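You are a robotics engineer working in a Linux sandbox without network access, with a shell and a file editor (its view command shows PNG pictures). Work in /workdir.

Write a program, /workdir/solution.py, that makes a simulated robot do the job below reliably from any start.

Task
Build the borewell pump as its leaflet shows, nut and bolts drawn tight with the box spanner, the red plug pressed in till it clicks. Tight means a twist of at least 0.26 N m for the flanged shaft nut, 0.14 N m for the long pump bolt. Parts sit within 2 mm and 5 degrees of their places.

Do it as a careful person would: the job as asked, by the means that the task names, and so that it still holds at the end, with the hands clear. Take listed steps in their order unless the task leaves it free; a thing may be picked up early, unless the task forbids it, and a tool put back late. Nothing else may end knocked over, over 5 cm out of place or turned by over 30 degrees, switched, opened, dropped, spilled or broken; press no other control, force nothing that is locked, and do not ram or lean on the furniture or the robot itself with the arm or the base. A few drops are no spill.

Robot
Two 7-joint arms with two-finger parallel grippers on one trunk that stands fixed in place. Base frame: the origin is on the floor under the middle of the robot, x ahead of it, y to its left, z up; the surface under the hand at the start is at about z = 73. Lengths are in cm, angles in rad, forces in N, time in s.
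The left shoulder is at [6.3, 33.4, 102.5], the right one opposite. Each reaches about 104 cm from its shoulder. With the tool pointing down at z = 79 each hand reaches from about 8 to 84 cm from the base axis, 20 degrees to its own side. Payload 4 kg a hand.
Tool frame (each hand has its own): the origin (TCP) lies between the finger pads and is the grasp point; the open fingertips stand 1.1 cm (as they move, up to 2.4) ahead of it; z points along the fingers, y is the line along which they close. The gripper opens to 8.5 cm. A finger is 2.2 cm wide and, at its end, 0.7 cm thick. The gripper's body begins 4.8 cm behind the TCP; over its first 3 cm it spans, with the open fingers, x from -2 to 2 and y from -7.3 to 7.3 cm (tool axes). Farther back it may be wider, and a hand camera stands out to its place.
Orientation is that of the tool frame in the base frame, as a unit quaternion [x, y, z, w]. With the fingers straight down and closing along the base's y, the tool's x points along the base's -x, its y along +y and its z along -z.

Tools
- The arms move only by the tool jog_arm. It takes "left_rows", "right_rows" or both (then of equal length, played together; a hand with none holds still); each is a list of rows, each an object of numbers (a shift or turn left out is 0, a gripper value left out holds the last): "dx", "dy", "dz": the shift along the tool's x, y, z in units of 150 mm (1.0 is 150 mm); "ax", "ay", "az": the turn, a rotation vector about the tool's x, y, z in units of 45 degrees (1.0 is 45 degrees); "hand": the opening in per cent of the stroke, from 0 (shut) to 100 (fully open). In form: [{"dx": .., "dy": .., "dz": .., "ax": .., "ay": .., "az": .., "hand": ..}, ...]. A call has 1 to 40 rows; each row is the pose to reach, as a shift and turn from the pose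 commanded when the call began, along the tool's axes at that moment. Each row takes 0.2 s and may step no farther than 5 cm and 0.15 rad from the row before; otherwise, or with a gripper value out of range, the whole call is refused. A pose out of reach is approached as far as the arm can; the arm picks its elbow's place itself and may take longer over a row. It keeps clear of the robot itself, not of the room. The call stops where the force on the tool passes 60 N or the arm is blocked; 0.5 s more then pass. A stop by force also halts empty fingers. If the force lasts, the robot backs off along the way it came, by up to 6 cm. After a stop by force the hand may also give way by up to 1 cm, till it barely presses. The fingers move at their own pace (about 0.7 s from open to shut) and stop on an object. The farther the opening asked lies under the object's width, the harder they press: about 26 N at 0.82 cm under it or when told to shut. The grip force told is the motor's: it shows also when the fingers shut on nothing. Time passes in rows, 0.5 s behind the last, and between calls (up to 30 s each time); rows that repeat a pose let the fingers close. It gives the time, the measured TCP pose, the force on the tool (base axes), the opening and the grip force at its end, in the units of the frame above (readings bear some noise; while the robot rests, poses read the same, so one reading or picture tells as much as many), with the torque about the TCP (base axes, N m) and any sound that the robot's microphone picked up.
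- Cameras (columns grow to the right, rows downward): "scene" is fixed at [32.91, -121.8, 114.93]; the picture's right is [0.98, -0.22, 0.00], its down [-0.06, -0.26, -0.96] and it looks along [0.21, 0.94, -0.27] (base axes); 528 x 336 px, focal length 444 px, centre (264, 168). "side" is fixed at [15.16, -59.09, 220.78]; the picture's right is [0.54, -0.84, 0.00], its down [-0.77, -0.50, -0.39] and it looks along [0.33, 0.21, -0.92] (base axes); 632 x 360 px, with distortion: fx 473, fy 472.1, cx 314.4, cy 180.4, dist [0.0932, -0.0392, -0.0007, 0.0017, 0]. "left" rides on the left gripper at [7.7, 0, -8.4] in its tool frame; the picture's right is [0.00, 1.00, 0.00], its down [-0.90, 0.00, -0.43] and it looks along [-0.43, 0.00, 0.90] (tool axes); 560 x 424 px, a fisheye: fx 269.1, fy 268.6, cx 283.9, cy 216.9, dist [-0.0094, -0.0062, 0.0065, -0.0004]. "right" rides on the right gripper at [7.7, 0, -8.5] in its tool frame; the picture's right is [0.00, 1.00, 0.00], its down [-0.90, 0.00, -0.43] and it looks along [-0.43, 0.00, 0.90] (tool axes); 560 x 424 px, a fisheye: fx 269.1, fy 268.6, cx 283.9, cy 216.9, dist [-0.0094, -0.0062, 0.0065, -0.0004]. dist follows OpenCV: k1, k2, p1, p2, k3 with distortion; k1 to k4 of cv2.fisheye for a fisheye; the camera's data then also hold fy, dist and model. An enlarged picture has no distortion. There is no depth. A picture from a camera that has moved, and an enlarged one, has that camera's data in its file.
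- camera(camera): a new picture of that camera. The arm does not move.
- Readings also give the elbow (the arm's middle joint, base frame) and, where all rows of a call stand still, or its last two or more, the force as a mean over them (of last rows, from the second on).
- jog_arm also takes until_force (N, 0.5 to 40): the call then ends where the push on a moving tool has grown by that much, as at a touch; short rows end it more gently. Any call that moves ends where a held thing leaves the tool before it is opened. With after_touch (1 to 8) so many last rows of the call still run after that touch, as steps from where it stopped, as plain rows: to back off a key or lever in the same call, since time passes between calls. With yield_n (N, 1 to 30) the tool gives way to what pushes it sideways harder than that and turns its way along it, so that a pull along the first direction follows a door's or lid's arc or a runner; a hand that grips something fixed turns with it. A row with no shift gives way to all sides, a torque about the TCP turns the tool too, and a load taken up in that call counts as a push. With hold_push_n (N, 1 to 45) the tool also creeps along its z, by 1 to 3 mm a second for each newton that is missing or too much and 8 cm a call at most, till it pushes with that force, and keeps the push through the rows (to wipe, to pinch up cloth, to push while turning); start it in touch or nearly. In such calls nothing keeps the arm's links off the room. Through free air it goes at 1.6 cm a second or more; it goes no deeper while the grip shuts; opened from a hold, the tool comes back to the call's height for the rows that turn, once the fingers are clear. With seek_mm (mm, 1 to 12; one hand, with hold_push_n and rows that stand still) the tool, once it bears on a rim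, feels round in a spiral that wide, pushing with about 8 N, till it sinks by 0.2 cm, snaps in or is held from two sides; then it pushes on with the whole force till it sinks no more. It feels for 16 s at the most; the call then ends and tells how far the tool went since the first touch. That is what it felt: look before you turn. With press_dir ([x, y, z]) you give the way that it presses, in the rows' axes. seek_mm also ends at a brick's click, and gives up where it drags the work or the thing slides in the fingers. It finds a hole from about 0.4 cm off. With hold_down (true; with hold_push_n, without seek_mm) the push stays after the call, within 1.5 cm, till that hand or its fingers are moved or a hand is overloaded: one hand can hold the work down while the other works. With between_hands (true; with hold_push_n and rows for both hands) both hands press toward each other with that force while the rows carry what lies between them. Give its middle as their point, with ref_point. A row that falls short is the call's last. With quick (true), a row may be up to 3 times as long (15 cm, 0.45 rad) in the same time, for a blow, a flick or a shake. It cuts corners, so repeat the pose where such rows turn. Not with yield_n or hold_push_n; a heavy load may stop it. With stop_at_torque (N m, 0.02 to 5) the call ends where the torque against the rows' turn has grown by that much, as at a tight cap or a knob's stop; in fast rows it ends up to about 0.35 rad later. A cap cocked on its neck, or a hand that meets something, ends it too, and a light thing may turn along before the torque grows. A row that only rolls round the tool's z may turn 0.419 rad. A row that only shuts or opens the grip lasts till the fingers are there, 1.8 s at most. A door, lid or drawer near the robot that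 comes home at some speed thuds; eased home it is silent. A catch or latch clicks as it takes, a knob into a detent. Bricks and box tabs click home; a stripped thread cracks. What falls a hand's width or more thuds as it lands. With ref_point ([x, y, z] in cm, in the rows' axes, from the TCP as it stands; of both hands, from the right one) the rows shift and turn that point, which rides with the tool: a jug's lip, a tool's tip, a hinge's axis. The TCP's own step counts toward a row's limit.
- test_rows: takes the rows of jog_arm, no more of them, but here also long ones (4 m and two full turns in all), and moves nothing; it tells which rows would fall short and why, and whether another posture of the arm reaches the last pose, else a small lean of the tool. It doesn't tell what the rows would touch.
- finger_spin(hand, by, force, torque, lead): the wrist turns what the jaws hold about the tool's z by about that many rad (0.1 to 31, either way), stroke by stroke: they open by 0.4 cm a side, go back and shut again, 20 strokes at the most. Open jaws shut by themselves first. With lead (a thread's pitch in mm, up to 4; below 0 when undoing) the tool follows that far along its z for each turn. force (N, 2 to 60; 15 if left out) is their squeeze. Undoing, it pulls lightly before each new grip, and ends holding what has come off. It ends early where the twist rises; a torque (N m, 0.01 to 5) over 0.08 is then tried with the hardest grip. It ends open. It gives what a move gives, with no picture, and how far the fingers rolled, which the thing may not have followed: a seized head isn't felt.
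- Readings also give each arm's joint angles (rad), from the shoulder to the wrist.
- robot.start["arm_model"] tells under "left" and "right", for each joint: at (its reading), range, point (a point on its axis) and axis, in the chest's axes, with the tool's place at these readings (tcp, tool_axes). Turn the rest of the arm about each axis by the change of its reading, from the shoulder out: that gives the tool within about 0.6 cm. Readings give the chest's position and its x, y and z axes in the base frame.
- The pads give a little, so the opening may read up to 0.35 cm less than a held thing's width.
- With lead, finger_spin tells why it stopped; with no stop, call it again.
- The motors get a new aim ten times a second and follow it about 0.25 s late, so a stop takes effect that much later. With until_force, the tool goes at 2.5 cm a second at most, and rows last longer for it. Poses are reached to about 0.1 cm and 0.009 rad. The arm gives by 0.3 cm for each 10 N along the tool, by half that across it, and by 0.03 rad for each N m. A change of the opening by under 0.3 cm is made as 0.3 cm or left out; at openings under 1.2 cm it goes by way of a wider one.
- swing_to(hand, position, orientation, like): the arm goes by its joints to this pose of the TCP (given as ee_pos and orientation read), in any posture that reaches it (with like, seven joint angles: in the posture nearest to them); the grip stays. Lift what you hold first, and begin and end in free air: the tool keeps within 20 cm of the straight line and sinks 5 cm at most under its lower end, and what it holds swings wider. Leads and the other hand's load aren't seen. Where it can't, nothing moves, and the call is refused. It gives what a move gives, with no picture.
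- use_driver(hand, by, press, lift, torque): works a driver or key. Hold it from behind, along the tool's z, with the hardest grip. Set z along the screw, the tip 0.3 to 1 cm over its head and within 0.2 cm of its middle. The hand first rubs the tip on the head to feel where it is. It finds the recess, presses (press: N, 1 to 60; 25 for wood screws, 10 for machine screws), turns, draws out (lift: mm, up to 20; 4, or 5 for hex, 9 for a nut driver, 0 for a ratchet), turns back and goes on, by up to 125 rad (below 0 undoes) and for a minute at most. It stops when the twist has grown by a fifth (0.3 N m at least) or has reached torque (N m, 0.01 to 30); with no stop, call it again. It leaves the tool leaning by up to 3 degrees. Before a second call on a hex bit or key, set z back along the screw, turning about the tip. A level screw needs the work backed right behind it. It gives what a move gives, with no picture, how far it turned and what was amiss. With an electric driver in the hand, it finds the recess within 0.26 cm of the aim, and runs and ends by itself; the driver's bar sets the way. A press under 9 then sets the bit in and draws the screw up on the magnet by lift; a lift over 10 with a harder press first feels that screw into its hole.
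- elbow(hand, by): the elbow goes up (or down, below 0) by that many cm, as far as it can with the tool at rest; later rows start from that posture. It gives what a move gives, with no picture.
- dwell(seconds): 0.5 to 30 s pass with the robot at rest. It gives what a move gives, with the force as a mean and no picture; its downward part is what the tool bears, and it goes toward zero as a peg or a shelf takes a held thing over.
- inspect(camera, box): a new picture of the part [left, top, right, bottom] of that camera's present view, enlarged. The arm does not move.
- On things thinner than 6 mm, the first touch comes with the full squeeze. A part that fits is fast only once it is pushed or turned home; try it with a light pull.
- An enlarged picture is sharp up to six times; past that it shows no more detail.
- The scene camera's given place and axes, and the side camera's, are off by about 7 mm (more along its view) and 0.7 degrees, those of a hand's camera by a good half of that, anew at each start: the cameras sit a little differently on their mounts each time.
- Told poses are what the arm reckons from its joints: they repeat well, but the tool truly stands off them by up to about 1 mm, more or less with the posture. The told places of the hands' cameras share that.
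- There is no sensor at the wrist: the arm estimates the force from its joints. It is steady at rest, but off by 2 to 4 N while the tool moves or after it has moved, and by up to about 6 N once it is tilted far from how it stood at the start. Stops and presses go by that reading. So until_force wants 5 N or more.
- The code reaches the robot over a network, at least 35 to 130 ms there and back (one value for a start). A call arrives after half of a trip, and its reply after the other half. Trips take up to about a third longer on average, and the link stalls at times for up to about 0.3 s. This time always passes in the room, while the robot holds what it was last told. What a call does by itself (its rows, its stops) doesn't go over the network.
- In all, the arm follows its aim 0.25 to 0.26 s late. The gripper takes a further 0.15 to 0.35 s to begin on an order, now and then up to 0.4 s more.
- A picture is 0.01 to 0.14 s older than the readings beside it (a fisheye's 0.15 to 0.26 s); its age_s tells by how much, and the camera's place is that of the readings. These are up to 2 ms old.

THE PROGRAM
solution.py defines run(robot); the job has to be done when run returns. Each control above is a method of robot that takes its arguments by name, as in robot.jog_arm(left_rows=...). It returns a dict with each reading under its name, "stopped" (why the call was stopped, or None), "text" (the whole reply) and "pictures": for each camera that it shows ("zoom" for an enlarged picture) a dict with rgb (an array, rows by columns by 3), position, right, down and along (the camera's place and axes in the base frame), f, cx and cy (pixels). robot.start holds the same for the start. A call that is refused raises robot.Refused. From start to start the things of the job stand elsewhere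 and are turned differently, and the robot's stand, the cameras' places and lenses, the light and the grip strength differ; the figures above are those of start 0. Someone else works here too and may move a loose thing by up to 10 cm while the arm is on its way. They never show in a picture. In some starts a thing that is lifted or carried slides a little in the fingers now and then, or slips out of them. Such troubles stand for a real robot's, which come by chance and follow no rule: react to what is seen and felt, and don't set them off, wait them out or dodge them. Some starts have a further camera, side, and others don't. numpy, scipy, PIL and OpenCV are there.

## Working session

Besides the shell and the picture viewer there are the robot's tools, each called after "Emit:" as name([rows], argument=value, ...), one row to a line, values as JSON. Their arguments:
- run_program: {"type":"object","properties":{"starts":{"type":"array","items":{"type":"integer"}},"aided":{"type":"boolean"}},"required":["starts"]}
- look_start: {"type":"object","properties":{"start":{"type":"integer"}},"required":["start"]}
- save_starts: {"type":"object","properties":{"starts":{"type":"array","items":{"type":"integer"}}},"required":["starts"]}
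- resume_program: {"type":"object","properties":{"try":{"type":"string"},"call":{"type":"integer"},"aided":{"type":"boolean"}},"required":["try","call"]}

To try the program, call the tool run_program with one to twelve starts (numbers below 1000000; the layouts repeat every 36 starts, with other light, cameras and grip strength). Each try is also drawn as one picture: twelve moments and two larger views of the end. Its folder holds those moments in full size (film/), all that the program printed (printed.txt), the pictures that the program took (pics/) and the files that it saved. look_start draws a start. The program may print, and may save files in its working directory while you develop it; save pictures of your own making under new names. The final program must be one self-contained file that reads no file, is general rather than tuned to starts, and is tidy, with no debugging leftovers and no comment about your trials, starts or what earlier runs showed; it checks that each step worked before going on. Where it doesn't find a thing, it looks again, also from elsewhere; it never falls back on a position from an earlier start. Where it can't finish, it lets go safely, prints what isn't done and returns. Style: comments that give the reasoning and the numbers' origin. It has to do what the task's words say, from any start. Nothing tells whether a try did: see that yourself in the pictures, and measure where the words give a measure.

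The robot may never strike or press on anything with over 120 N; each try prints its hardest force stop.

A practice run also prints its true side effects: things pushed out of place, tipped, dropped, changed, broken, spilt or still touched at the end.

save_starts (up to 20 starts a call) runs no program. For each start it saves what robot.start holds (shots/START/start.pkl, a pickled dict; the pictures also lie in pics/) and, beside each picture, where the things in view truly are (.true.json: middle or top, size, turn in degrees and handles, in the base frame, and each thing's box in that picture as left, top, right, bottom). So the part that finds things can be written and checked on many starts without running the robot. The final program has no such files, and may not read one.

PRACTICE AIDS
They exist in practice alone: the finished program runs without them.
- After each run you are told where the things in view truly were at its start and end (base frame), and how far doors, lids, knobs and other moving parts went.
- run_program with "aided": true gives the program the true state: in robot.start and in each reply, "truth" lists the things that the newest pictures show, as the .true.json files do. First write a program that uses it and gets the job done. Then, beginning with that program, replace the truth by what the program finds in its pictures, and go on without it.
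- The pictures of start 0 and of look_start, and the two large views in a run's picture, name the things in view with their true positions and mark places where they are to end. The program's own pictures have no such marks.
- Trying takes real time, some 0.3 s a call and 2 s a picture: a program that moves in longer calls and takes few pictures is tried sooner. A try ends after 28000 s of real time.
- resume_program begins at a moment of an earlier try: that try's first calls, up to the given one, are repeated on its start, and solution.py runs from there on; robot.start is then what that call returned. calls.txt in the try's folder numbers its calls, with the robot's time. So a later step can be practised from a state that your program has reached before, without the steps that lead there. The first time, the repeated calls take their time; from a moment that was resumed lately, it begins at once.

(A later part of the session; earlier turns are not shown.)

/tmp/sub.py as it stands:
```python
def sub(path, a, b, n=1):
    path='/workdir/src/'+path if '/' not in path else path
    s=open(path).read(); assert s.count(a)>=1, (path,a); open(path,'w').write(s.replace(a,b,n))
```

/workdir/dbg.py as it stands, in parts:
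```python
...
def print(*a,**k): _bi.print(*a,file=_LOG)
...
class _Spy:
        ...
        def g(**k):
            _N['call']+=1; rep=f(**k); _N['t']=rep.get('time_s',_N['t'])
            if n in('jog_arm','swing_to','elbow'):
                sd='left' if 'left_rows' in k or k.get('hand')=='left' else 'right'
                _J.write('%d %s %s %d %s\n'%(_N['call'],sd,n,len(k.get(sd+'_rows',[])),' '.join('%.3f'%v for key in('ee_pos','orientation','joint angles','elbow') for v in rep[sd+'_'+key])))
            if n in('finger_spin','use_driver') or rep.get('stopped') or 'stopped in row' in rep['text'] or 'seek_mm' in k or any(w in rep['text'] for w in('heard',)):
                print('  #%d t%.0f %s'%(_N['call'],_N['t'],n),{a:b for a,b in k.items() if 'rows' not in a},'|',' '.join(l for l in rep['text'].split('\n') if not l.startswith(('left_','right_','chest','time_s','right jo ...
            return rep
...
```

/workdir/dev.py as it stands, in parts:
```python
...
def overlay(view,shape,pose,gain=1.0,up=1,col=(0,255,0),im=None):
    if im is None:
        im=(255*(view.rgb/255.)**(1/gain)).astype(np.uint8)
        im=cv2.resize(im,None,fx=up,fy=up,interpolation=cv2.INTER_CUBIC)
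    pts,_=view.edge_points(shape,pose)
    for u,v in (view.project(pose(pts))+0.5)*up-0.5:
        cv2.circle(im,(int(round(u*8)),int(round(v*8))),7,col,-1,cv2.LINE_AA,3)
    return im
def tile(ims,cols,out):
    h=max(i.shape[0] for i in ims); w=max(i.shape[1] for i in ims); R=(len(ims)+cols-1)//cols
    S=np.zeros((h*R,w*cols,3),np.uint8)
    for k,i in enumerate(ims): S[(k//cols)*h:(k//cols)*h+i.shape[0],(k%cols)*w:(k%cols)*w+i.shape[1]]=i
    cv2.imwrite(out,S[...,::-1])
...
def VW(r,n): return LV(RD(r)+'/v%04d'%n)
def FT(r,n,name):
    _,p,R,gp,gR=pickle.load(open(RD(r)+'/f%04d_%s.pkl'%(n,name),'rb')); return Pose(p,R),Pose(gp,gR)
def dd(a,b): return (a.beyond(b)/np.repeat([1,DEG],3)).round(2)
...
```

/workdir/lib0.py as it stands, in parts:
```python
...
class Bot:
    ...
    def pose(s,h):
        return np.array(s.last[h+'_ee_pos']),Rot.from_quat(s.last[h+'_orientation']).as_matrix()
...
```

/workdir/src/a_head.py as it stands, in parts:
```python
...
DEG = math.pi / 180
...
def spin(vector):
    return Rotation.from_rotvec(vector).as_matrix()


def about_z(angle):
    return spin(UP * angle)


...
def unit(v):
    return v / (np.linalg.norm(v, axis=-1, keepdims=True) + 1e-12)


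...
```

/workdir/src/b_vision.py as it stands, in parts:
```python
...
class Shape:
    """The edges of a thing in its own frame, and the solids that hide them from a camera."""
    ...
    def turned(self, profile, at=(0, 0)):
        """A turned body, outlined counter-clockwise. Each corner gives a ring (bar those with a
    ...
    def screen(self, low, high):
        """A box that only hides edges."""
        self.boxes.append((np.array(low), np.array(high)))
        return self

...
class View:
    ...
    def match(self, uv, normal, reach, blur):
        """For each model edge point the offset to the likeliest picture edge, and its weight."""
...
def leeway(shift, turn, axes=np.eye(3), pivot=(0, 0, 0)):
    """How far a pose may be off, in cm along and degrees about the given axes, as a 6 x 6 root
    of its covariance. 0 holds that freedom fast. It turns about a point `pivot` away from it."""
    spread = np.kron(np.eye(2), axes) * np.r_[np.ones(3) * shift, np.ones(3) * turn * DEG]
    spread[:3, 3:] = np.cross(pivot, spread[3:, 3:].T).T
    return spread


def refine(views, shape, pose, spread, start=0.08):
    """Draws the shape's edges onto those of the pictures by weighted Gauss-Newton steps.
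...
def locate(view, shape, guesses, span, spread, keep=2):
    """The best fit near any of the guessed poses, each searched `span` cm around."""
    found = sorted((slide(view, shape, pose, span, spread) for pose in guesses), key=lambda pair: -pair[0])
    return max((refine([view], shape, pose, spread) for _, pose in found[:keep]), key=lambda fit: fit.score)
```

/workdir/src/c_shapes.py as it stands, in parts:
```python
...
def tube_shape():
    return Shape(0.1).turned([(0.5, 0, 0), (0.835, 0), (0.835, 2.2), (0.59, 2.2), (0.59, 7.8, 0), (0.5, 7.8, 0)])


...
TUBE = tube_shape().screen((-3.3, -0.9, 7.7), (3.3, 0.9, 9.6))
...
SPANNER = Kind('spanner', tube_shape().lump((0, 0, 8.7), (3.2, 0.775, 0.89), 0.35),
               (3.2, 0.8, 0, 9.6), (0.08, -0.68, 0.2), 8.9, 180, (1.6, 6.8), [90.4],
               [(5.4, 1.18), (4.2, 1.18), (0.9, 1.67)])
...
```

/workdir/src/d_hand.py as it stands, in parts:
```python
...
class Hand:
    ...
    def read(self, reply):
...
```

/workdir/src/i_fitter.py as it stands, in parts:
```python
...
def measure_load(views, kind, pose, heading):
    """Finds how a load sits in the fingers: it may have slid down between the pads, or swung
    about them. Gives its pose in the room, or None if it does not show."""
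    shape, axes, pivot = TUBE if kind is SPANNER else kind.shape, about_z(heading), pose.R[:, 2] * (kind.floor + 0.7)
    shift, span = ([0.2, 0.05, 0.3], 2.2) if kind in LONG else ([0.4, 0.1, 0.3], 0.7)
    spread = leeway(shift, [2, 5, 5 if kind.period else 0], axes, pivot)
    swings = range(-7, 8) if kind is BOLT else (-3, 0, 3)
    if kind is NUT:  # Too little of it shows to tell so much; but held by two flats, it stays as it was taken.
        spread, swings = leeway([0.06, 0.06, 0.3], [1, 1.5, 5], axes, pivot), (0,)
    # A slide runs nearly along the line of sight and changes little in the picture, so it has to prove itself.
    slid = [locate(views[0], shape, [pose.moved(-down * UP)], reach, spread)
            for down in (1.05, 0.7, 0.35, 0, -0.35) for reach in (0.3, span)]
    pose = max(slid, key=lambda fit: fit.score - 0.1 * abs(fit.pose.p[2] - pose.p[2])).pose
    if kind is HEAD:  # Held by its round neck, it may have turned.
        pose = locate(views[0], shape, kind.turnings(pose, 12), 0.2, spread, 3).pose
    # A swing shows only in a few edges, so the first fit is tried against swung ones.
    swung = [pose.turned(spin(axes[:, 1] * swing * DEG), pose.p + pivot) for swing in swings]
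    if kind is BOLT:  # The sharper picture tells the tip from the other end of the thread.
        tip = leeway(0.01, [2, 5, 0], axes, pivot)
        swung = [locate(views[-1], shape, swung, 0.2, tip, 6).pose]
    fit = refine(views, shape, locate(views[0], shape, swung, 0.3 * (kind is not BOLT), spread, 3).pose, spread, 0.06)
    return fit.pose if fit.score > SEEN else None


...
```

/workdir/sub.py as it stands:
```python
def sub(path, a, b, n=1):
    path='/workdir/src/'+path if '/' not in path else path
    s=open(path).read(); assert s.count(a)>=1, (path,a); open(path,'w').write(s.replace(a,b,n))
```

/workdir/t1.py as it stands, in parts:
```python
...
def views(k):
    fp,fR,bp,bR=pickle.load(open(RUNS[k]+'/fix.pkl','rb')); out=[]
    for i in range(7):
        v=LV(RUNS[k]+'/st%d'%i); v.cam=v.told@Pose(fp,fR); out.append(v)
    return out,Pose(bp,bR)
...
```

View /workdir/v/a.png

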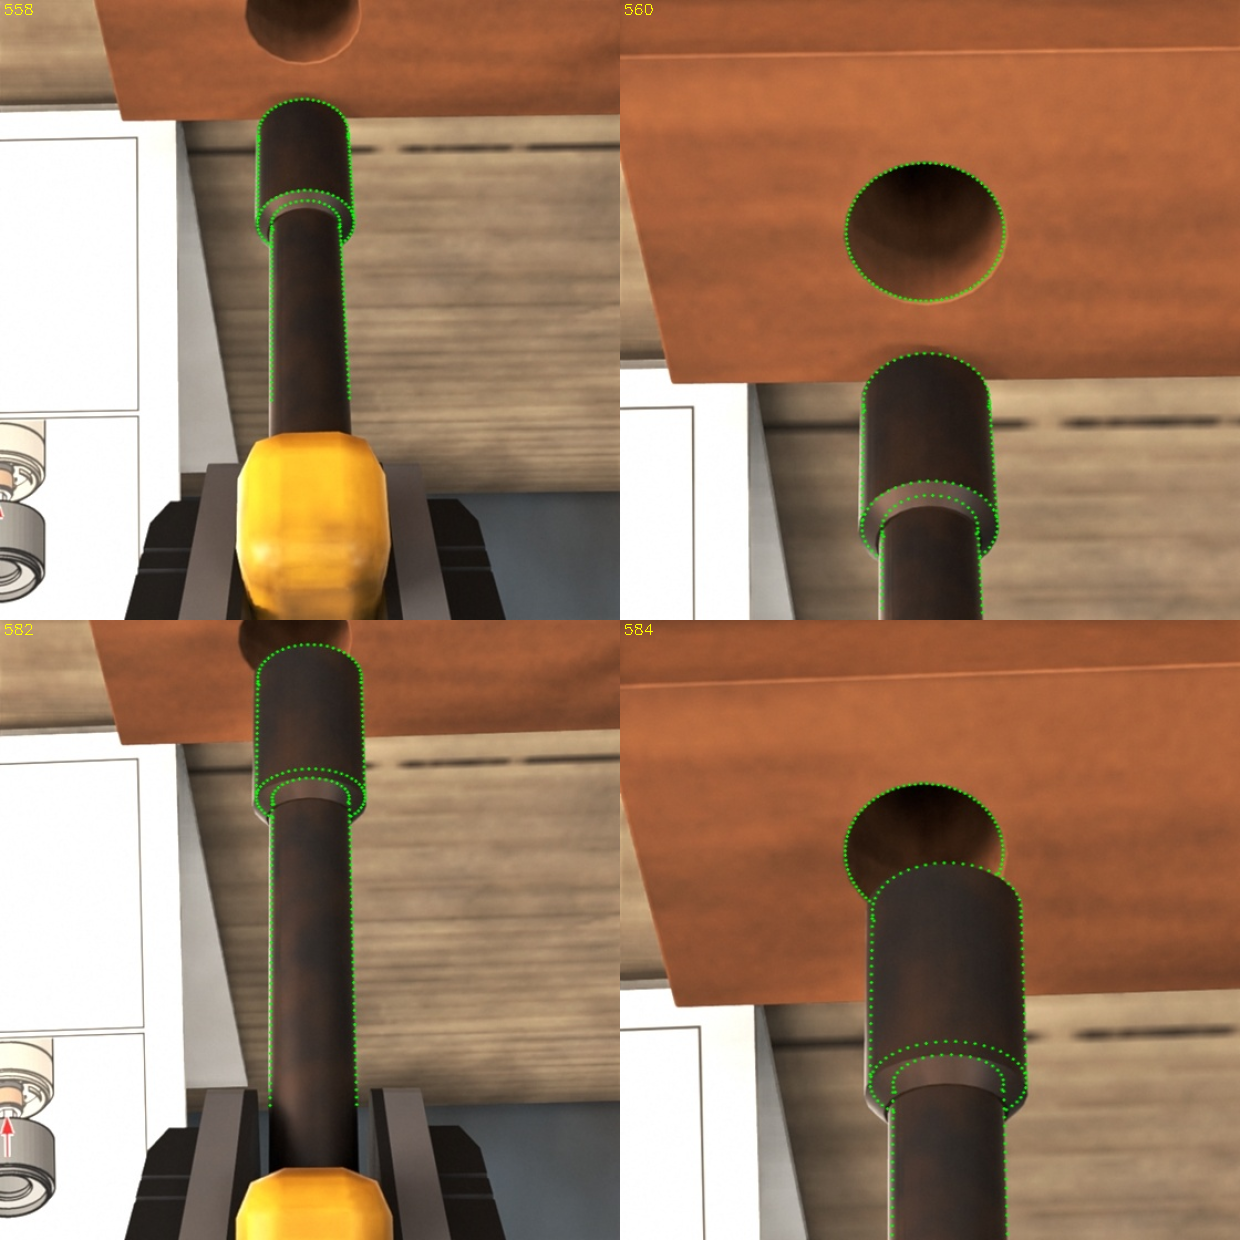

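```bash
cd /workdir; sed -n 60,110p dbg.py | cut -c1-260; cat dev.py | cut -c1-220; sed -n '/^class Shape/,/^class View/p' src/b_vision.py | head -120
```

```text
    return f
def _show(view,shape,f,g,who):
    if 1:
        d=f.pose.beyond(g)/np.repeat([1,DEG],3)
        if who: print('  #%d %s %s %.2f'%(view.n,who,_name(shape),f.score),'d',d.round(2),'sd',None if f.cov is None else (np.sqrt(np.diag(f.cov))/np.repeat([1,DEG],3)).round(2))
        _pk.dump((_name(shape),f.pose.p,f.pose.R,g.p,g.R),open('f%04d_%s.pkl'%(view.n,_name(shape)),'wb'))
        if not hasattr(view,'im'): view.im=view.rgb.copy()
        for u,v in view.project(f.pose(view.edge_points(shape,f.pose)[0])):
            cv2.circle(view.im,(int(u*8),int(v*8)),6,(0,255,0) if _name(shape)!='pump' else (0,255,255),-1,cv2.LINE_AA,3)
        cv2.imwrite('o%04d.jpg'%view.n,view.im[...,::-1])
_CL={k:v for k,v in list(globals().items()) if isinstance(v,type) and k in('Pose','Thing','Shape','Room','Hand','Arm','Picker','View','Fitter','Builder')}
def _enc(x):
    if isinstance(x,Kind): return ('K',next(k for k,v in _KINDS.items() if v is x))
    if type(x).__name__ in _CL: return ('O',type(x).__name__,{k:_enc(v) for k,v in x.__dict__.items() if k not in('robot','reply','rgb','soft','fields') and not(k=='room' and isinstance(x,Hand))})
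    if isinstance(x,list): return [_enc(v) for v in x]
    if isinstance(x,set): return ('S',[_enc(v) for v in x])
    if isinstance(x,dict): return ('D',[(_enc(k),_enc(v)) for k,v in x.items()])
    return ('V',x)
def _dec(x):
    if isinstance(x,list): return [_dec(v) for v in x]
    if x[0]=='K': return _KINDS[x[1]]
    if x[0]=='V': return x[1]
    if x[0]=='S': return {_dec(v) for v in x[1]}
    if x[0]=='D': return {_dec(k):_dec(v) for k,v in x[1]}
    c=_CL.get({'Fitter':'Builder','Arm':'Picker'}.get(x[1],x[1])); o=c.__new__(c); o.__dict__.update({k:_dec(v) for k,v in x[2].items()}); return o
def mark(f,name):
    print('== %s at call %d t %.0f'%(name,_N['call'],_N['t']))
    open('ck%d.txt'%_N['call'],'w').write(_b64.b64encode(_zl.compress(_pk.dumps((_N['call'],_enc(f))))).decode())
_S0={'chest position': [0.0, 0.01, 102.47], 'chest axes': [[1.0, 0.0004, 0.0], [-0.0004, 1.0, 0.0], [0.0, 0.0, 1.0]], 'arm_model': {'left': {'at': [0.625, 0.45501, 0.00559, 0.87685, -0.00244, 1.80973, 2.5206], 'range': [[-3.05433, 3.05433], [-2.19911, 2.19911]
def restore(robot,text,call=None):
    _N['call'],e=_pk.loads(_zl.decompress(_b64.b64decode(text))); _N['call']=call or _N['call']; f=_dec(e); f.robot=f.hand.robot=f.left.robot=robot; f.hand.room=f.left.room=f.room
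    f.room.__dict__.setdefault('dropped',getattr(f,'dropped',set())); f.hand.shunned=[]; f.left.shunned=[]; f.left.read(robot.start)
    for h in (f.hand,f.left):
        if not hasattr(h,'model'): h.chest=Pose(_S0['chest position'],np.transpose(_S0['chest axes'])); h.model={k:np.array(v,float) for k,v in _S0['arm_model'][h.side].items()}
    old=f.hand.pose; f.hand.read(robot.dwell(seconds=0.5)); f.hand.pose=f.hand.measured; print('resumed, off by',f.hand.pose.beyond(old)); return f
def guarded(fn):
    def run(robot):
        try: fn(_Spy(robot))
        except Exception as e:
            print(_tb.format_exc()); say('EXC',repr(e)[:200])
    return run
import pickle, glob, json, sys, os, time
import numpy as np, cv2
np.set_printoptions(precision=3,suppress=True,linewidth=160)
for f in sorted(glob.glob('/workdir/src/*.py')): exec(compile(open(f).read(),f,'exec'))
def L(f): return pickle.load(open(f+'.pkl','rb'))
def overlay(view,shape,pose,gain=1.0,up=1,col=(0,255,0),im=None):
    if im is None:
        im=(255*(view.rgb/255.)**(1/gain)).astype(np.uint8)
        im=cv2.resize(im,None,fx=up,fy=up,interpolation=cv2.INTER_CUBIC)
    pts,_=view.edge_points(shape,pose)
    for u,v in (view.project(pose(pts))+0.5)*up-0.5:
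        cv2.circle(im,(int(round(u*8)),int(round(v*8))),7,col,-1,cv2.LINE_AA,3)
    return im
def tile(ims,cols,out):
    h=max(i.shape[0] for i in ims); w=max(i.shape[1] for i in ims); R=(len(ims)+cols-1)//cols
    S=np.zeros((h*R,w*cols,3),np.uint8)
    for k,i in enumerate(ims): S[(k//cols)*h:(k//cols)*h+i.shape[0],(k%cols)*w:(k%cols)*w+i.shape[1]]=i
    cv2.imwrite(out,S[...,::-1])
def label(im,t): cv2.putText(im,t,(4,14),0,0.5,(255,255,0),1,cv2.LINE_AA); return im
def P6(x): return Pose(x[:3],spin(x[3:]))
def bundle(pics,build,D,poses,pose_of,pose_sig,fix0=None,fix_sig=(.4,.4,.4,.007,.007,.007),dsig=0.15,fixed=(),tool_sig=(.03,.0005),reach=(0.12,0.08,0.05,0.03,0.02,0.02),tools=None,verbose=True):
    "dims D (dict), object poses (list), pose_of[view]; returns D,poses,fix,views"
    keys=[k for k in D if k not in fixed]; D=dict(D); D0=dict(D); fix=fix0 or Pose([0,0,0])
    nv=len(pics); err=[Pose([0,0,0]) for _ in pics]
    sig=np.r_[fix_sig,np.tile(pose_sig,len(poses)) if np.ndim(pose_sig)==1 else np.ravel(pose_sig),np.tile([tool_sig[0]]*3+[tool_sig[1]]*3,nv),[dsig]*len(keys)]
    tot=np.zeros(len(sig)); views=[View(p,None,*(tools[i] if tools else ())) for i,p in enumerate(pics)]
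    def state(x):
        f=fix@P6(x[:6]); ps=[Pose(p.p+x[6+6*i:9+6*i],spin(x[9+6*i:12+6*i])@p.R) for i,p in enumerate(poses)]
        o=6+6*len(poses); es=[e@P6(x[o+6*i:o+6*i+6]) for i,e in enumerate(err)]
        d=dict(D); d.update({k:D[k]+x[o+6*nv+i] for i,k in enumerate(keys)})
        return f,ps,es,d
    for rc in reach:
        s=build(D); obs=[]
        for i,v in enumerate(views):
            v.cam=v.told@fix@err[i]; pose=poses[pose_of[i]]
            idx=np.nonzero(~s.hides(s.off,pose.inv()(v.cam.p))&v.shows(pose(s.pts)))[0]
            R=max(1.6,rc*v.scale(pose(s.pts[idx].mean(0))))
            uv,n=v.normals(pose,s.pts[idx],s.tan[idx]); m,w=v.match(uv,n,R,max(1.0,round(R/2.5)/2))
            obs.append((idx,uv+n*m[:,None],n,w,R/2.5))
        def res(x,dims=False):
            f,ps,es,d=state(x); pts=build(d).pts if dims else s.pts
            if len(pts)!=len(s.pts): return None
            return np.concatenate([((v.project(ps[pose_of[i]](pts[o[0]]),v.told@f@es[i])-o[1])*o[2]).sum(1) for i,(v,o) in enumerate(zip(views,obs))])
        r0=res(tot*0); Jm=np.zeros((len(r0),len(sig)))
        for j in range(len(sig)):
            if sig[j]>0:
                for e in (1e-5,-1e-5):
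                    x=np.zeros(len(sig)); x[j]=e; r=res(x,j>=len(sig)-len(keys))
                    if r is not None: Jm[:,j]=(r-r0)/e*sig[j]; break
        W=np.concatenate([o[3] for o in obs]); G=np.concatenate([np.full(len(o[3]),o[4]) for o in obs]); st=np.zeros(len(sig))
        for _ in range(5):
            w=W/(1+((r0+Jm@st)/G)**2)/G**2/10
            H=Jm.T@(Jm*w[:,None])+np.eye(len(sig))
            st=np.linalg.solve(H,-Jm.T@(w*r0)-tot)
        tot+=st; fix,poses,err,D=state(st*sig); left=r0+Jm@st
    sd=np.sqrt(np.diag(np.linalg.inv(H)))*sig
    for i,v in enumerate(views): v.cam=v.told@fix@err[i]
    if verbose:
        print('score %.2f'%(W*np.exp(-(left/1.6/G)**2)).mean(),'fix',fix.p,Rotation.from_matrix(fix.R).as_rotvec()/DEG,'sd',sd[:3],sd[3:6]/DEG)
        print({k:round(D[k],3) for k in D}); print('  sd',{k:round(sd[len(sig)-len(keys)+i],3) for i,k in enumerate(keys) if sd[len(sig)-len(keys)+i]>0.015})
    return D,poses,fix,views,err
np.set_printoptions(legacy='1.25')
def rect(view,O,U,V,ur,vr,s=100,gain=1.0,step=0.5):
    u=np.arange(ur[0],ur[1],1/s); v=np.arange(vr[1],vr[0],-1/s)
    P=np.array(O,float)+u[None,:,None]*np.array(U,float)+v[:,None,None]*np.array(V,float)
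    im=cv2.remap(view.rgb,view.project(P).astype(np.float32),None,cv2.INTER_CUBIC)
    if gain!=1: im=(255*(im/255.)**(1/gain)).astype(np.uint8)
    o=im.copy()
    for g in np.arange(np.ceil(ur[0]/step)*step,ur[1],step):
        x=int(round((g-ur[0])*s)); cv2.line(o,(x,0),(x,len(v)),(0,255,255),1)
    for g in np.arange(np.ceil(vr[0]/step)*step,vr[1],step):
        y=int(round((vr[1]-g)*s)); cv2.line(o,(0,y),(len(u),y),(0,255,255),1)
    im=cv2.addWeighted(im,0.75,o,0.25,0)
    for g in np.arange(np.ceil(ur[0]/step/2)*step*2,ur[1],step*2): cv2.putText(im,'%g'%g,(int((g-ur[0])*s)+2,10),0,0.35,(255,0,255),1)
    for g in np.arange(np.ceil(vr[0]/step/2)*step*2,vr[1],step*2): cv2.putText(im,'%g'%g,(2,int((vr[1]-g)*s)-2),0,0.35,(255,0,255),1)
    return im
def ray(view,uv):
    x=(np.array(uv,float)-view.centre)/view.f
    return unit(view.cam.R@np.r_[x,1])
def tri(*obs):
    A=0;b=0
    for v,uv in obs:
        d=ray(v,uv); M=np.eye(3)-np.outer(d,d); A=A+M; b=b+M@v.cam.p
    return np.linalg.solve(A,b)
def onz(v,uv,z):
    d=ray(v,uv); return v.cam.p+d*(z-v.cam.p[2])/d[2]
def LV(f):
    d=pickle.load(open(f if f.endswith('.pkl') else f+'.pkl','rb')); v=View.__new__(View); v.screen=None; v.__dict__.update(d); v.soft={}; v.fields={}
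    for k in ('told','cam','tool'):
        if d[k] is not None: setattr(v,k,Pose(*d[k]))
    return v
def truth(k):
    T={}
    for f in glob.glob('/workdir/shots/%d/pics/*.true.json'%k):
        for t in json.load(open(f))['things']: T[(t['name'],tuple(t['centre']))]=t
    return list(T.values())
def RD(r):
    r=str(r); return glob.glob('/workdir/runs/%03d_*%s'%(int(r.split('.')[0]),'start'+r.split('.')[1] if '.' in r else ''))[0]
def VW(r,n): return LV(RD(r)+'/v%04d'%n)
def FT(r,n,name):
    _,p,R,gp,gR=pickle.load(open(RD(r)+'/f%04d_%s.pkl'%(n,name),'rb')); return Pose(p,R),Pose(gp,gR)
def dd(a,b): return (a.beyond(b)/np.repeat([1,DEG],3)).round(2)
def CK(r,n):
    import base64,zlib
    K={k:v for k,v in globals().items() if isinstance(v,Kind)}
    def dec(x):
        if isinstance(x,list): return [dec(v) for v in x]
        if x[0]=='K': return K[x[1]]
        if x[0]=='V': return x[1]
        if x[0]=='S': return {dec(v) for v in x[1]}
        if x[0]=='D': return {dec(k):dec(v) for k,v in x[1]}
        c=globals()[{'Fitter':'Builder','Arm':'Picker'}.get(x[1],x[1])]; o=c.__new__(c); o.__dict__.update({k:dec(v) for k,v in x[2].items()}); return o
    f=dec(pickle.loads(zlib.decompress(base64.b64decode(open(RD(r)+'/ck%d.txt'%n).read())))[1]); f.hand.room=f.room
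    if hasattr(f,'left'): f.left.room=f.room
    return f
def plan_map(f,out='/workdir/v/a.png',margin=0.0,extra=()):
    t=f.room.heights(margin,0)-f.room.table; im=cv2.applyColorMap(np.uint8(np.clip(np.sqrt(t)*55,0,255)),cv2.COLORMAP_TURBO)
    px=lambda p:tuple(int(v) for v in np.rint((np.array(p[:2])-f.room.CORNER)/GRAIN))
    cv2.polylines(im,[np.int32((f.room.edge.reshape(-1,2)-f.room.CORNER)/GRAIN)],True,(255,255,255))
    for P in extra:
        for p in P: cv2.circle(im,px(p),0,(255,255,255))
    x0,y0=px((20,-90)); x1,y1=px((100,35)); cv2.imwrite(out,np.ascontiguousarray(im[y0:y1,x0:x1].transpose(1,0,2)[::-1,::-1]))
class Shape:
    """The edges of a thing in its own frame, and the solids that hide them from a camera."""

    def __init__(self, gap=0.12):
        self.gap = gap
        # Per edge point: its place, the edge's direction, and a place just off the surface.
        self.pts, self.tan, self.off = np.zeros((3, 0, 3))
        self.solids, self.boxes, self.walls, self.lumps = [], [], [], []

    def add(self, pts, tan, out):
        self.pts, self.tan = np.vstack([self.pts, pts]), np.vstack([self.tan, tan])
        self.off = np.vstack([self.off, pts + 0.035 * out])
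        return self

    def ring(self, r, z, at=(0, 0), out=(1, 1)):
        a = np.linspace(0, 2 * math.pi, int(np.clip(6.3 * r / self.gap, 20, 90)), endpoint=False)
        radial = np.c_[np.cos(a), np.sin(a), 0 * a]
        return self.add(np.r_[at, z] + r * radial, np.cross(UP, radial), out[0] * radial + out[1] * UP)

    def line(self, a, b, out):
        n = int(np.clip(np.linalg.norm(np.subtract(b, a)) / self.gap, 4, 30))
        pts = a + np.outer(np.arange(1, n + 1) / (n + 1), np.subtract(b, a))
        return self.add(pts, np.tile(unit(np.subtract(b, a)), (n, 1)), np.array(out))

    def loop(self, corners, out=(1, 1)):
        """A level polygon, its corners given counter-clockwise."""
        for a, b in zip(corners, np.roll(corners, -1, axis=0)):
            self.line(a, b, out[0] * np.cross(unit(b - a), UP) + out[1] * UP)
        return self

    def hexagon(self, flats, z, at=(0, 0), phase=0.0, out=(1, 1)):
        return self.loop(hex_corners(flats, z, at, phase), out)

    def solid(self, profile, at=(0, 0)):
        """A turned body from its (radius, height) outline, rastered at 0.1 mm."""
        outline = np.array([corner[:2] for corner in profile], float)
        low = outline[:, 1].min() - 0.01
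        cells = np.round((outline - [0, low]) * 100).astype(np.int32)
        grid = np.zeros((cells[:, 1].max() + 2, cells[:, 0].max() + 2), np.uint8)
        self.solids.append((cv2.fillPoly(grid, [cells], 1) > 0, low, at))
        return self

    def turned(self, profile, at=(0, 0)):
        """A turned body, outlined counter-clockwise. Each corner gives a ring (bar those with a
        third entry, which hardly show), and each outer wall a silhouette."""
        outline = np.array([corner[:2] for corner in profile], float)
        sides = unit(outline - np.roll(outline, 1, axis=0))
        for i, (r, z) in enumerate(outline):
            run = sides[i] + sides[(i + 1) % len(sides)]
            if r > 0 and len(profile[i]) == 2:
                self.ring(r, z, at, (run[1], -run[0]))
            if r == outline[i - 1, 0] > 0 and z - outline[i - 1, 1] > 0.45:
                self.walls.append((r, outline[i - 1, 1], z, at))
        return self.solid(profile, at)

    def screen(self, low, high):
        """A box that only hides edges."""
        self.boxes.append((np.array(low), np.array(high)))
        return self

    def block(self, low, high):
        """A box, by the edges of its top."""
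        (x0, y0, _), (x1, y1, z) = low, high
        return self.screen(low, high).loop(np.array([(x0, y0, z), (x1, y0, z), (x1, y1, z), (x0, y1, z)]))

    def lump(self, middle, half, bevel):
        """A box with bevelled edges, of which only the outline shows."""
        signs = np.stack(np.meshgrid(*[(-1, 1)] * 3), -1).reshape(-1, 1, 3)
        self.lumps.append((middle + signs * (np.array(half) - bevel * (1 - np.eye(3)))).reshape(-1, 3))
        return self.screen(np.subtract(middle, half) + bevel / 2 + 0.02, np.add(middle, half) - bevel / 2 - 0.02)

    def stacked(self, other, z):
        """Adds another shape, raised by z."""
        up = z * UP
        self.pts, self.off = np.vstack([self.pts, other.pts + up]), np.vstack([self.off, other.off + up])
        self.tan = np.vstack([self.tan, other.tan])
        self.solids += [(grid, low + z, at) for grid, low, at in other.solids]
        self.walls += [(r, z0 + z, z1 + z, at) for r, z0, z1, at in other.walls]
        return self

    def edges(self, eye):
        """The edge points and their directions that can be seen from `eye` (own frame)."""
        pts, tan, off = [self.pts], [self.tan], [self.off]
        for r, z0, z1, at in self.walls:
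            out = eye[:2] - at
            if np.linalg.norm(out) > 1.5 * r:
                z = np.linspace(z0, z1, int(np.clip((z1 - z0) / self.gap, 4, 60)))[1:-1]
                for side in (-1, 1):
                    radial = level(math.atan2(out[1], out[0]) + side * math.acos(r / np.linalg.norm(out)))
                    pts.append(np.r_[at, 0] + r * radial + np.outer(z, UP))
                    tan.append(np.tile(UP, (len(z), 1)))
                    off.append(pts[-1] + 0.035 * radial)
        for corners in self.lumps:
            rays = (corners - eye) @ swing_onto(UP, unit(corners.mean(0) - eye))
            rim = corners[cv2.convexHull(np.float32(rays[:, :2] / rays[:, 2:]), returnPoints=False).ravel()]
            for a, b in zip(rim, np.roll(rim, 1, axis=0)):
                pts.append(np.linspace(a, b, int(np.linalg.norm(b - a) / self.gap) + 2)[1:-1])
                tan.append(np.tile(unit(b - a), (len(pts[-1]), 1)))
                off.append(pts[-1])
        seen = ~self.hides(np.vstack(off), eye)
        return np.vstack(pts)[seen], np.vstack(tan)[seen]

    def hides(self, pts, eye):
        steps = np.r_[np.arange(0.05, 2.5, 0.07), np.arange(2.5, 15, 0.25)].astype(np.float32)
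        x, y, z = (pts.T.astype(np.float32)[..., None]
                   + unit(eye - pts).T.astype(np.float32)[..., None] * steps)
        hidden = np.zeros(len(pts), bool)
        for grid, low, at in self.solids:
            col = np.minimum(np.hypot(x - at[0], y - at[1]) * 100 + 0.5, grid.shape[1] - 1)
            row = np.clip((z - low) * 100 + 0.5, 0, grid.shape[0] - 1)
            hidden |= grid[row.astype(np.int32), col.astype(np.int32)].any(1)
        for low, high in self.boxes:
            hidden |= crosses_box(pts, eye, low, high)
        return hidden


def hex_corners(flats, z, at=(0, 0), phase=0.0):
    a = phase + np.arange(6) * math.pi / 3
    r = flats / math.sqrt(3)
    return np.c_[at[0] + r * np.cos(a), at[1] + r * np.sin(a), z + 0 * a]
```

```bash
cd /workdir; sed -n '/^def leeway/,$p' src/b_vision.py; sed -n '/def insert/,$p' src/i_fitter.py | tail -22; sed -n '1,25p' src/j_build.py
```

```text
def leeway(shift, turn, axes=np.eye(3), pivot=(0, 0, 0)):
    """How far a pose may be off, in cm along and degrees about the given axes, as a 6 x 6 root
    of its covariance. 0 holds that freedom fast. It turns about a point `pivot` away from it."""
    spread = np.kron(np.eye(2), axes) * np.r_[np.ones(3) * shift, np.ones(3) * turn * DEG]
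    spread[:3, 3:] = np.cross(pivot, spread[3:, 3:].T).T
    return spread


def refine(views, shape, pose, spread, start=0.08):
    """Draws the shape's edges onto those of the pictures by weighted Gauss-Newton steps.
    `start` is the distance in cm from which edges are first drawn in."""
    total = np.zeros(6)
    for stage, reach_cm in enumerate((start, start * 0.7, 0.045, 0.03, 0.02, 0.02)):
        if stage % 2 == 0:
            seen = [view.edge_points(shape, pose) for view in views]
        rows, normals, misses, weights, gates = [], [], [], [], []
        for view, (pts, tan) in zip(views, seen):
            if len(pts) < 15:
                continue
            reach = max(1.6, reach_cm * view.scale(pose(pts.mean(0))))
            uv, normal = view.normals(pose, pts, tan)
            miss, weight = view.match(uv, normal, reach, max(1.0, round(reach / 2.5) / 2))
            rows.append((normal[..., None] * view.slopes(pose, pts)).sum(1))
            normals.append(normal)
            misses.append(miss)
            weights.append(weight)
            gates.append(np.full(len(pts), reach / 2.5))
        if not rows:
            return Fit(pose)
        J, miss, weight, gate = np.vstack(rows) @ spread, *map(np.concatenate, (misses, weights, gates))
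        step = np.zeros(6)
        for _ in range(4):
            # Neighbouring points err together, so about ten count as one reading.
            w = weight / (1 + ((miss - J @ step) / gate) ** 2) / gate ** 2 / 10
            information = J.T @ (J * w[:, None]) + np.eye(6)
            step = np.linalg.solve(information, J.T @ (w * miss) - total)
        total += step
        pose = pose.nudged(spread @ step)
    shown = weight * np.exp(-((miss - J @ step) / (1.6 * gate)) ** 2)
    facing = np.cos(np.arctan2(*np.vstack(normals).T)[:, None] - np.arange(0, 180, 15) * DEG) ** 4 + 1e-9
    return Fit(pose, float(shown.mean()), float((shown @ facing / facing.sum(0)).min()),
               spread @ np.linalg.solve(information, spread.T))


def locate(view, shape, guesses, span, spread, keep=2):
    """The best fit near any of the guessed poses, each searched `span` cm around."""
    found = sorted((slide(view, shape, pose, span, spread) for pose in guesses), key=lambda pair: -pair[0])
    return max((refine([view], shape, pose, spread) for _, pose in found[:keep]), key=lambda fit: fit.score)
    def insert(self, place, over, mark, drop, trust=1.0):
        """Lowers the load from the tool pose `over` to `drop` above its place. It is aimed by a
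        `mark`, a shape and its pose; of the sideways shift that the camera finds for that, the
        share `trust` is followed. Gives the place as the camera has it."""
        hand, kind, (shape, pose) = self.hand, self.hand.load.kind, mark
        threaded, above = kind in (NUT, BOLT), over @ hand.load.pose
        period = 0 if threaded else kind.period
        for attempt, aside in enumerate(ASIDE):
            seen = self.sight(over, shape, [pose]) @ pose.inv() @ place
            if attempt != 1:
                seen = seen.moved((1 - trust) * (place.p - seen.p) * [1, 1, 0])
            goal = hand.upright(seen.moved(drop * UP + about_z(hand.heading(hand.pose)) @ aside), period)
            short = hand.lower(goal, 8 if threaded else 10)
            if short < 0.25 or (threaded and hand.caught()):
                return seen
            if shape is EYE and short > SHANK - drop - 2.5:  # A touch on the lug tells how far the bolt has truly slid.
                hand.load.pose = hand.load.pose @ Pose(np.clip(SHANK - drop - short, -1, 1) * UP)
            over = hand.upright(above, period)
        raise Trouble(f'the {kind.name} does not go down')


# ---------------------------------------------------------------- the steps of the leaflet

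class Builder(Fitter):
    """Puts the pump together."""

    def __init__(self, robot):
        super().__init__(robot)
        self.pump = base_shape()  # Grows with each part that is fitted.
        self.top = STUD
        self.parts = {}  # The part last fitted of each kind.
        self.bolts = {}  # By the side of the pump that they are on.
        self.tip_error = 0.0  # How much higher the spanner's tip is than the camera makes it.

    @property
    def mishaps(self):
        """What can end a step. A ValueError comes of a fit that has nothing to go on."""
        return Trouble, self.robot.Refused, ValueError

    def start(self):
        self.left.move(Pose(self.left.shoulder + [36, 9, 10], self.left.pose.R), 4)
        self.hand.swing(self.hand.posture(self.hand.station(0, 50, 42)))

    def check(self, thing, turn):
```

```bash
cd /workdir; cat > t31.py <<'E'
exec(open('dev.py').read())
import re
S=[]
for d in sorted(glob.glob('runs/07[0257]_*')):
    r=d[5:8]+'.'+d.split('start')[1]; g=None; first=False
    for l in open(d+'/log.txt'):
        if 'examine SPANNER' in l or 'trace spanner' in l: g=[r,[]]; S.append(g)
        m=re.match(r'\s+#(\d+) held SPANNER',l)
        if m and g: g[1].append(int(m.group(1)))
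S=[s for s in S if len(s[1])>=2]; print(len(S),sum(len(s[1]) for s in S))
def tube(rs,z1,z2,rt,gap=0.1): return Shape(gap).turned([(0.5,0,0),(rs,0),(rs,z1),(rt,z2),(rt,7.8,0),(0.5,7.8,0)]).screen((-3.3,-0.9,7.7),(3.3,0.9,9.6))
def test(shape,S):
    sc=[];first=[];within=[]
    for r,ns in S:
        P=[]
        for i,n in enumerate(ns[:6]):
            vs=[VW(r,n),VW(r,n+2)]; pose,g=FT(r,n,'SPANNER'); tool=vs[0].tool
            h=math.atan2(tool.R[0,1],-tool.R[1,1]); sp=leeway([0.2,0.05,0.3],[2,5,5],about_z(h),pose.R[:,2]*7.5)
            f=refine(vs,shape,pose,sp,0.06); f=refine(vs,shape,f.pose,sp,0.06); sc.append(f.score)
            ray=unit(f.pose.p-vs[0].cam.p)
            if i==0: first.append((f.pose.p-g.p)@ray)
            P.append(np.linalg.norm(f.pose.p-vs[0].cam.p))
        within+=list(np.diff(P))
    q=lambda a:'med %.3f mad %.3f p90 %.3f'%(np.median(a),np.median(np.abs(a-np.median(a))),np.percentile(np.abs(a-np.median(a)),90))
    return 'score %.3f first %s within %s'%(np.mean(sc),q(np.array(first)),q(np.array(within)))
if __name__=='__main__':
  for p in eval(sys.argv[1]): t=time.time(); print(p,test(tube(*p),S[::int(sys.argv[2])]),'%.0fs'%(time.time()-t),flush=True)
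E
python3 t31.py "[(0.835,2.2,2.2,0.59),(0.835,2.2,2.35,0.59),(0.835,2.2,2.45,0.59),(0.835,2.2,2.55,0.59),(0.835,2.2,2.65,0.59)]" 4
```

```text
75 400
(0.835, 2.2, 2.2, 0.59) score 0.719 first med -0.088 mad 0.058 p90 0.161 within med -0.009 mad 0.029 p90 0.128 6s
(0.835, 2.2, 2.35, 0.59) score 0.766 first med -0.082 mad 0.054 p90 0.159 within med -0.010 mad 0.029 p90 0.131 6s
(0.835, 2.2, 2.45, 0.59) score 0.726 first med -0.090 mad 0.057 p90 0.166 within med -0.013 mad 0.027 p90 0.127 6s
(0.835, 2.2, 2.55, 0.59) score 0.730 first med -0.087 mad 0.058 p90 0.167 within med -0.011 mad 0.025 p90 0.128 5s
(0.835, 2.2, 2.65, 0.59) score 0.728 first med -0.083 mad 0.055 p90 0.166 within med -0.012 mad 0.027 p90 0.128 5s
```

```bash
cd /workdir; python3 t31.py "[(0.835,2.2,2.3,0.59),(0.835,2.2,2.33,0.59),(0.835,2.2,2.38,0.59),(0.835,2.2,2.35,0.57),(0.835,2.2,2.35,0.61),(0.835,2.2,2.35,0.625),(0.835,2.1,2.25,0.6),(0.835,2.3,2.45,0.6),(0.835,2.0,2.15,0.6),(0.835,2.4,2.55,0.6),(0.85,2.2,2.35,0.6)]" 4; grep -E "SPANNER|sunk|sight NUT" runs/077_start29/log.txt | head -12 | cut -c1-150
```

```text
75 400
(0.835, 2.2, 2.3, 0.59) score 0.741 first med -0.088 mad 0.060 p90 0.164 within med -0.010 mad 0.029 p90 0.131 8s
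(0.835, 2.2, 2.33, 0.59) score 0.768 first med -0.090 mad 0.055 p90 0.162 within med -0.010 mad 0.029 p90 0.133 7s
(0.835, 2.2, 2.38, 0.59) score 0.742 first med -0.086 mad 0.056 p90 0.168 within med -0.010 mad 0.028 p90 0.128 5s
(0.835, 2.2, 2.35, 0.57) score 0.700 first med -0.106 mad 0.055 p90 0.158 within med -0.013 mad 0.028 p90 0.116 6s
(0.835, 2.2, 2.35, 0.61) score 0.695 first med -0.077 mad 0.058 p90 0.174 within med -0.008 mad 0.025 p90 0.093 6s
(0.835, 2.2, 2.35, 0.625) score 0.641 first med -0.070 mad 0.053 p90 0.187 within med -0.013 mad 0.032 p90 0.088 5s
(0.835, 2.1, 2.25, 0.6) score 0.723 first med -0.153 mad 0.062 p90 0.193 within med -0.008 mad 0.044 p90 0.121 5s
(0.835, 2.3, 2.45, 0.6) score 0.713 first med 0.031 mad 0.048 p90 0.168 within med -0.011 mad 0.028 p90 0.127 5s
(0.835, 2.0, 2.15, 0.6) score 0.571 first med -0.074 mad 0.054 p90 0.165 within med 0.001 mad 0.054 p90 0.147 7s
(0.835, 2.4, 2.55, 0.6) score 0.580 first med -0.017 mad 0.064 p90 0.151 within med -0.017 mad 0.059 p90 0.233 7s
(0.85, 2.2, 2.35, 0.6) score 0.759 first med 0.203 mad 0.068 p90 0.168 within med -0.011 mad 0.027 p90 0.095 7s
  #501 examine SPANNER 0.84 d [-0.13 -0.08 -0.05  0.24 -0.27 -3.06] sd [0.08 0.1  0.04 0.63 0.38 0.12]
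  #509 held SPANNER 0.74 d [-0.03 -0.01  0.03 -0.17 -0.16 -0.12] sd [0.03 0.01 0.03 0.17 0.27 4.99]
  #511 sight NUT 0.55 d [-0.05 -0.03 -0.05  0.    0.   18.95] sd [0.02 0.01 0.03 0.   0.   0.65]
  #515 held SPANNER 0.68 d [ 0.   -0.02 -0.02  0.19 -0.04  0.09] sd [0.01 0.03 0.04 0.31 0.15 4.97]
  #517 sight NUT 0.54 d [-0.06  0.01 -0.05  0.    0.   -0.38] sd [0.01 0.02 0.03 0.   0.   0.7 ]
   sunk 0.66
  #536 held SPANNER 0.71 d [-0.06  0.08  0.08  0.05  0.12 -1.02] sd [0.01 0.03 0.03 0.29 0.14 4.99]
  #538 sight NUT 0.54 d [-0.04  0.   -0.04  0.    0.   16.24] sd [0.01 0.02 0.03 0.   0.   0.69]
  #543 held SPANNER 0.76 d [ 0.02 -0.03 -0.05  0.1   0.27  0.49] sd [0.02 0.02 0.03 0.25 0.19 4.99]
  #545 sight NUT 0.58 d [-0.05 -0.02 -0.06  0.    0.    0.15] sd [0.01 0.02 0.03 0.   0.   0.65]
   sunk 0.70
  #558 held SPANNER 0.70 d [ 0.19 -0.12 -0.19 -0.92  1.02  1.63] sd [0.03 0.   0.04 0.13 0.34 4.86]
```

```bash
cd /workdir; grep -l "does not show in the fingers" runs/0[4-7]*/log.txt | while read f; do echo $f $(grep -o "the [a-z ]* does not show in the fingers" $f | sort | uniq -c | head -2); done
python3 - <<'E'
from sub import sub
sub('c_shapes.py',"(0.835, 2.2), (0.59, 2.2), (0.59, 7.8, 0), (0.5, 7.8, 0)])","(0.835, 2.2), (0.59, 2.34), (0.59, 7.8, 0), (0.5, 7.8, 0)])")
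sub('i_fitter.py','''            for down in (1.05, 0.7, 0.35, 0, -0.35) for reach in (0.3, span)]
''','''            for down in (1.05, 0.7, 0.35, 0, -0.35) for reach in (0.3, span)]
    if kind is SPANNER:  # Pushed against something, it may have swung far round.
        slid += [locate(views[0], shape, [pose.turned(spin(axes[:, 1] * swing * DEG), pose.p + pivot)], 0.7, spread)
                 for swing in (-24, -18, -12, -6, 6, 12, 18, 24)]
''')
E
cat > t32.py <<'E'
exec(open('dev.py').read())
import re
def one(r,n):
    vs=[VW(r,n),VW(r,n+2)]; pose,g=FT(r,n,'SPANNER'); tool=vs[0].tool
    h=math.atan2(tool.R[0,1],-tool.R[1,1]); p=measure_load(vs,SPANNER,g,h)
    if p is None: return None,pose,g,0,vs
    return p,pose,g,refine(vs,TUBE,p,leeway(0.01,0.1),0.03).score,vs
p,pose,g,s,vs=one('77.29',582); print(dd(p,g),s); tile([overlay(v,TUBE,p) for v in vs],2,'v/a.png')
p,pose,g,s,vs=one('77.29',558); print(dd(p,g),s)
sc=[]
for d in sorted(glob.glob('runs/07[25]_*')):
    r=d[5:8]+'.'+d.split('start')[1]
    for n in [int(x) for x in re.findall(r'#(\d+) held SPANNER',open(d+'/log.txt').read())][::2]:
        p,pose,g,s,vs=one(r,n); sc.append(s)
        if p is None or np.linalg.norm(p.p-pose.p)>0.12: print(r,n,'%.2f'%s,None if p is None else dd(p,g),dd(pose,g))
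print(len(sc),np.percentile(sc,[0,5,50]))
E
time python3 t32.py
```

```text
runs/054_start1/log.txt 1 the bolt does not show in the fingers
runs/070_start83/log.txt 7 the head does not show in the fingers
runs/077_start29/log.txt 9 the spanner does not show in the fingers
[-2.4   0.14  0.84  1.02 17.    0.03] 0.69223560726959
[-0.12 -0.13  0.2  -0.87 -0.66  0.59] 0.8076063440540389
075.114 401 0.76 [-0.02 -0.03  0.05 -0.15 -0.51  0.22] [ 0.07 -0.04 -0.08 -0.43  0.1   0.04]
133 [0.612 0.726 0.804]
real	1m36.092s
user	1m34.300s
sys	0m1.653s
```

```bash
cd /workdir; grep -A6 "== second bolt" runs/077_start29/log.txt | cut -c1-170; for f in runs/0[67]*/log.txt; do grep -A3 "== second bolt" $f | grep "examine SPANNER" | head -1; done | awk '{gsub(/[\[\]]/," "); print $4,$6,$7,$8,$9,$10}' | python3 -c "
import sys,numpy as np
a=np.loadtxt(sys.stdin); print(len(a)); print(np.sort(a[:,0])[:8], np.sort(np.hypot(a[:,1],a[:,2]))[-8:])"; sed -n '/^def trace/,/^class /p' src/*.py | head -70
```

```text
== second bolt at call 727 t 1954
   plan spanner cost 0.6 lean -20 turn 157
  #731 examine SPANNER 0.28 d [-0.39  0.28 -0.03  0.44 -0.75  8.46] sd [0.12 0.04 0.05 0.27 0.57 0.3 ]
   plan spanner cost 0.6 lean -20 turn 157
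  #739 held SPANNER 0.20 d [ 0.62 -0.57 -0.03 -3.1  -3.94  1.11] sd [0.05 0.03 0.08 0.48 0.74 3.54]
  #745 held SPANNER 0.21 d [ 0.71 -0.65  0.02 -4.44 -5.13  3.92] sd [0.05 0.03 0.08 0.54 0.79 3.02]
  #751 held SPANNER 0.20 d [ 0.22 -0.36 -0.12 -2.4  -1.21  1.55] sd [0.05 0.03 0.07 0.44 0.73 4.63]
8
[0.28 0.79 0.81 0.81 0.81 0.84 0.85 0.86] [0.02828427 0.08544004 0.09486833 0.11313708 0.12041595 0.12806248
 0.15033296 0.48010416]
def trace(views, thing, room):
    """The pose of a long thing that may lie or lean any way. Its edges drown in highlights and
    shadows, so a swarm of poses is bred toward those that cover its colours best."""
    kind, sticks, dice, pivot = thing.kind, LONG[thing.kind], np.random.default_rng(0), PIVOT * UP
    spine, tops = np.vstack([np.linspace(a, b, 8) for a, b, _, _ in sticks]) - pivot, room.heights(0, 0, thing)
    places, axes = np.tile(thing.pose(pivot), (20000, 1)), np.tile(thing.pose.R, (20000, 1, 1))
    if kind is SPANNER:
        axes[1000:] = Rotation.random(19000, dice).as_matrix()
    for size in (2.5, *np.geomspace(1.0, 0.02, 16)):
        jump = size * dice.uniform(0, 1, (len(places), 1)) ** 0.5
        places = places + jump * dice.normal(size=places.shape)
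        axes = spin(jump / 8 * dice.normal(size=places.shape)) @ axes
        # Some try it swung round the spanner's handle, which shows best; for a bolt that includes end for end.
        axes[::3] = axes[::3] @ spin(dice.integers(24, size=(len(axes[::3]), 1)) * [15 * DEG, 0, 0])
        places[:, 2] += np.maximum(room.table + 0.25 - places[:, 2] - (axes[:, 2] @ spine.T).min(1), 0)
        scores = np.mean([cover(view, sticks, places - axes @ pivot, axes, min(size / 2, 0.4)) for view in views], 0)
        # It neither floats nor, unless it stands in its hole, passes through anything.
        gaps = room.clearance(tops, places[:, None] + spine @ axes.swapaxes(1, 2))
        scores -= 0.08 * np.clip(gaps.min(1) - 1 - size, 0, 4)
        scores -= 0.3 * np.clip(-gaps - size, 0, 1).mean(1) * (np.abs(axes[:, 2, 2]) < 0.97)
        best = np.argsort(-scores)[:60].repeat(30)
        places, axes = places[best], axes[best]
    pose = Pose(places[0] - axes[0] @ pivot, axes[0])
    for start in (0.4, 0.2) if kind is SPANNER else ():  # From so near, the spanner's edges do help.
        pose = refine(views, kind.shape, pose, leeway(0.6, 5), start).pose
    # Nearly flat, it does lie flat; and the spanner can stand only upright.
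    for rest, within in ((kind.rests[0] * DEG, 2 * DEG), (0, 12 * DEG * (kind is SPANNER))):
        if abs(pose.tilt - rest) < within:
            axis = unit(pose.R[:, 2] * [1, 1, 0]) * math.sin(rest) + UP * math.cos(rest)
            pose = pose.turned(swing_onto(pose.R[:, 2], axis), pose(pivot))
    return Fit(pose, scores.max())


class Survey:
```

```bash
cd /workdir; for f in runs/06[6-9]*/log.txt runs/07[0257]*/log.txt; do if ! grep -q "SLIP the spanner" $f; then grep -H "examine SPANNER" $f; fi; done | awk '{gsub(/[\[\]]/," "); print $5,sqrt($7*$7+$8*$8),$1,$2}' | sort -n | awk 'NR<=6{print} END{print NR}'; for f in runs/06[6-9]*/log.txt runs/07[0257]*/log.txt; do if ! grep -q "SLIP the spanner" $f; then grep -H "examine SPANNER" $f | tail -n +2; fi; done | awk '{gsub(/[\[\]]/," "); print sqrt($7*$7+$8*$8),$5,$1,$2}' | sort -rn | head -4
```

```text
0.28 0.480104 runs/077_start29/log.txt: #731
0.57 0.0781025 runs/075_start121/log.txt: #495
0.57 0.0806226 runs/066_start55/log.txt: #368
0.59 0.11 runs/069_start75/log.txt: #369
0.61 0.152971 runs/069_start55/log.txt: #336
0.62 0.02 runs/066_start57/log.txt: #346
111
0.480104 0.28 runs/077_start29/log.txt: #731
0.233452 0.86 runs/072_start109/log.txt: #517
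0.192094 0.80 runs/069_start77/log.txt: #548
0.189737 0.84 runs/075_start122/log.txt: #529
```

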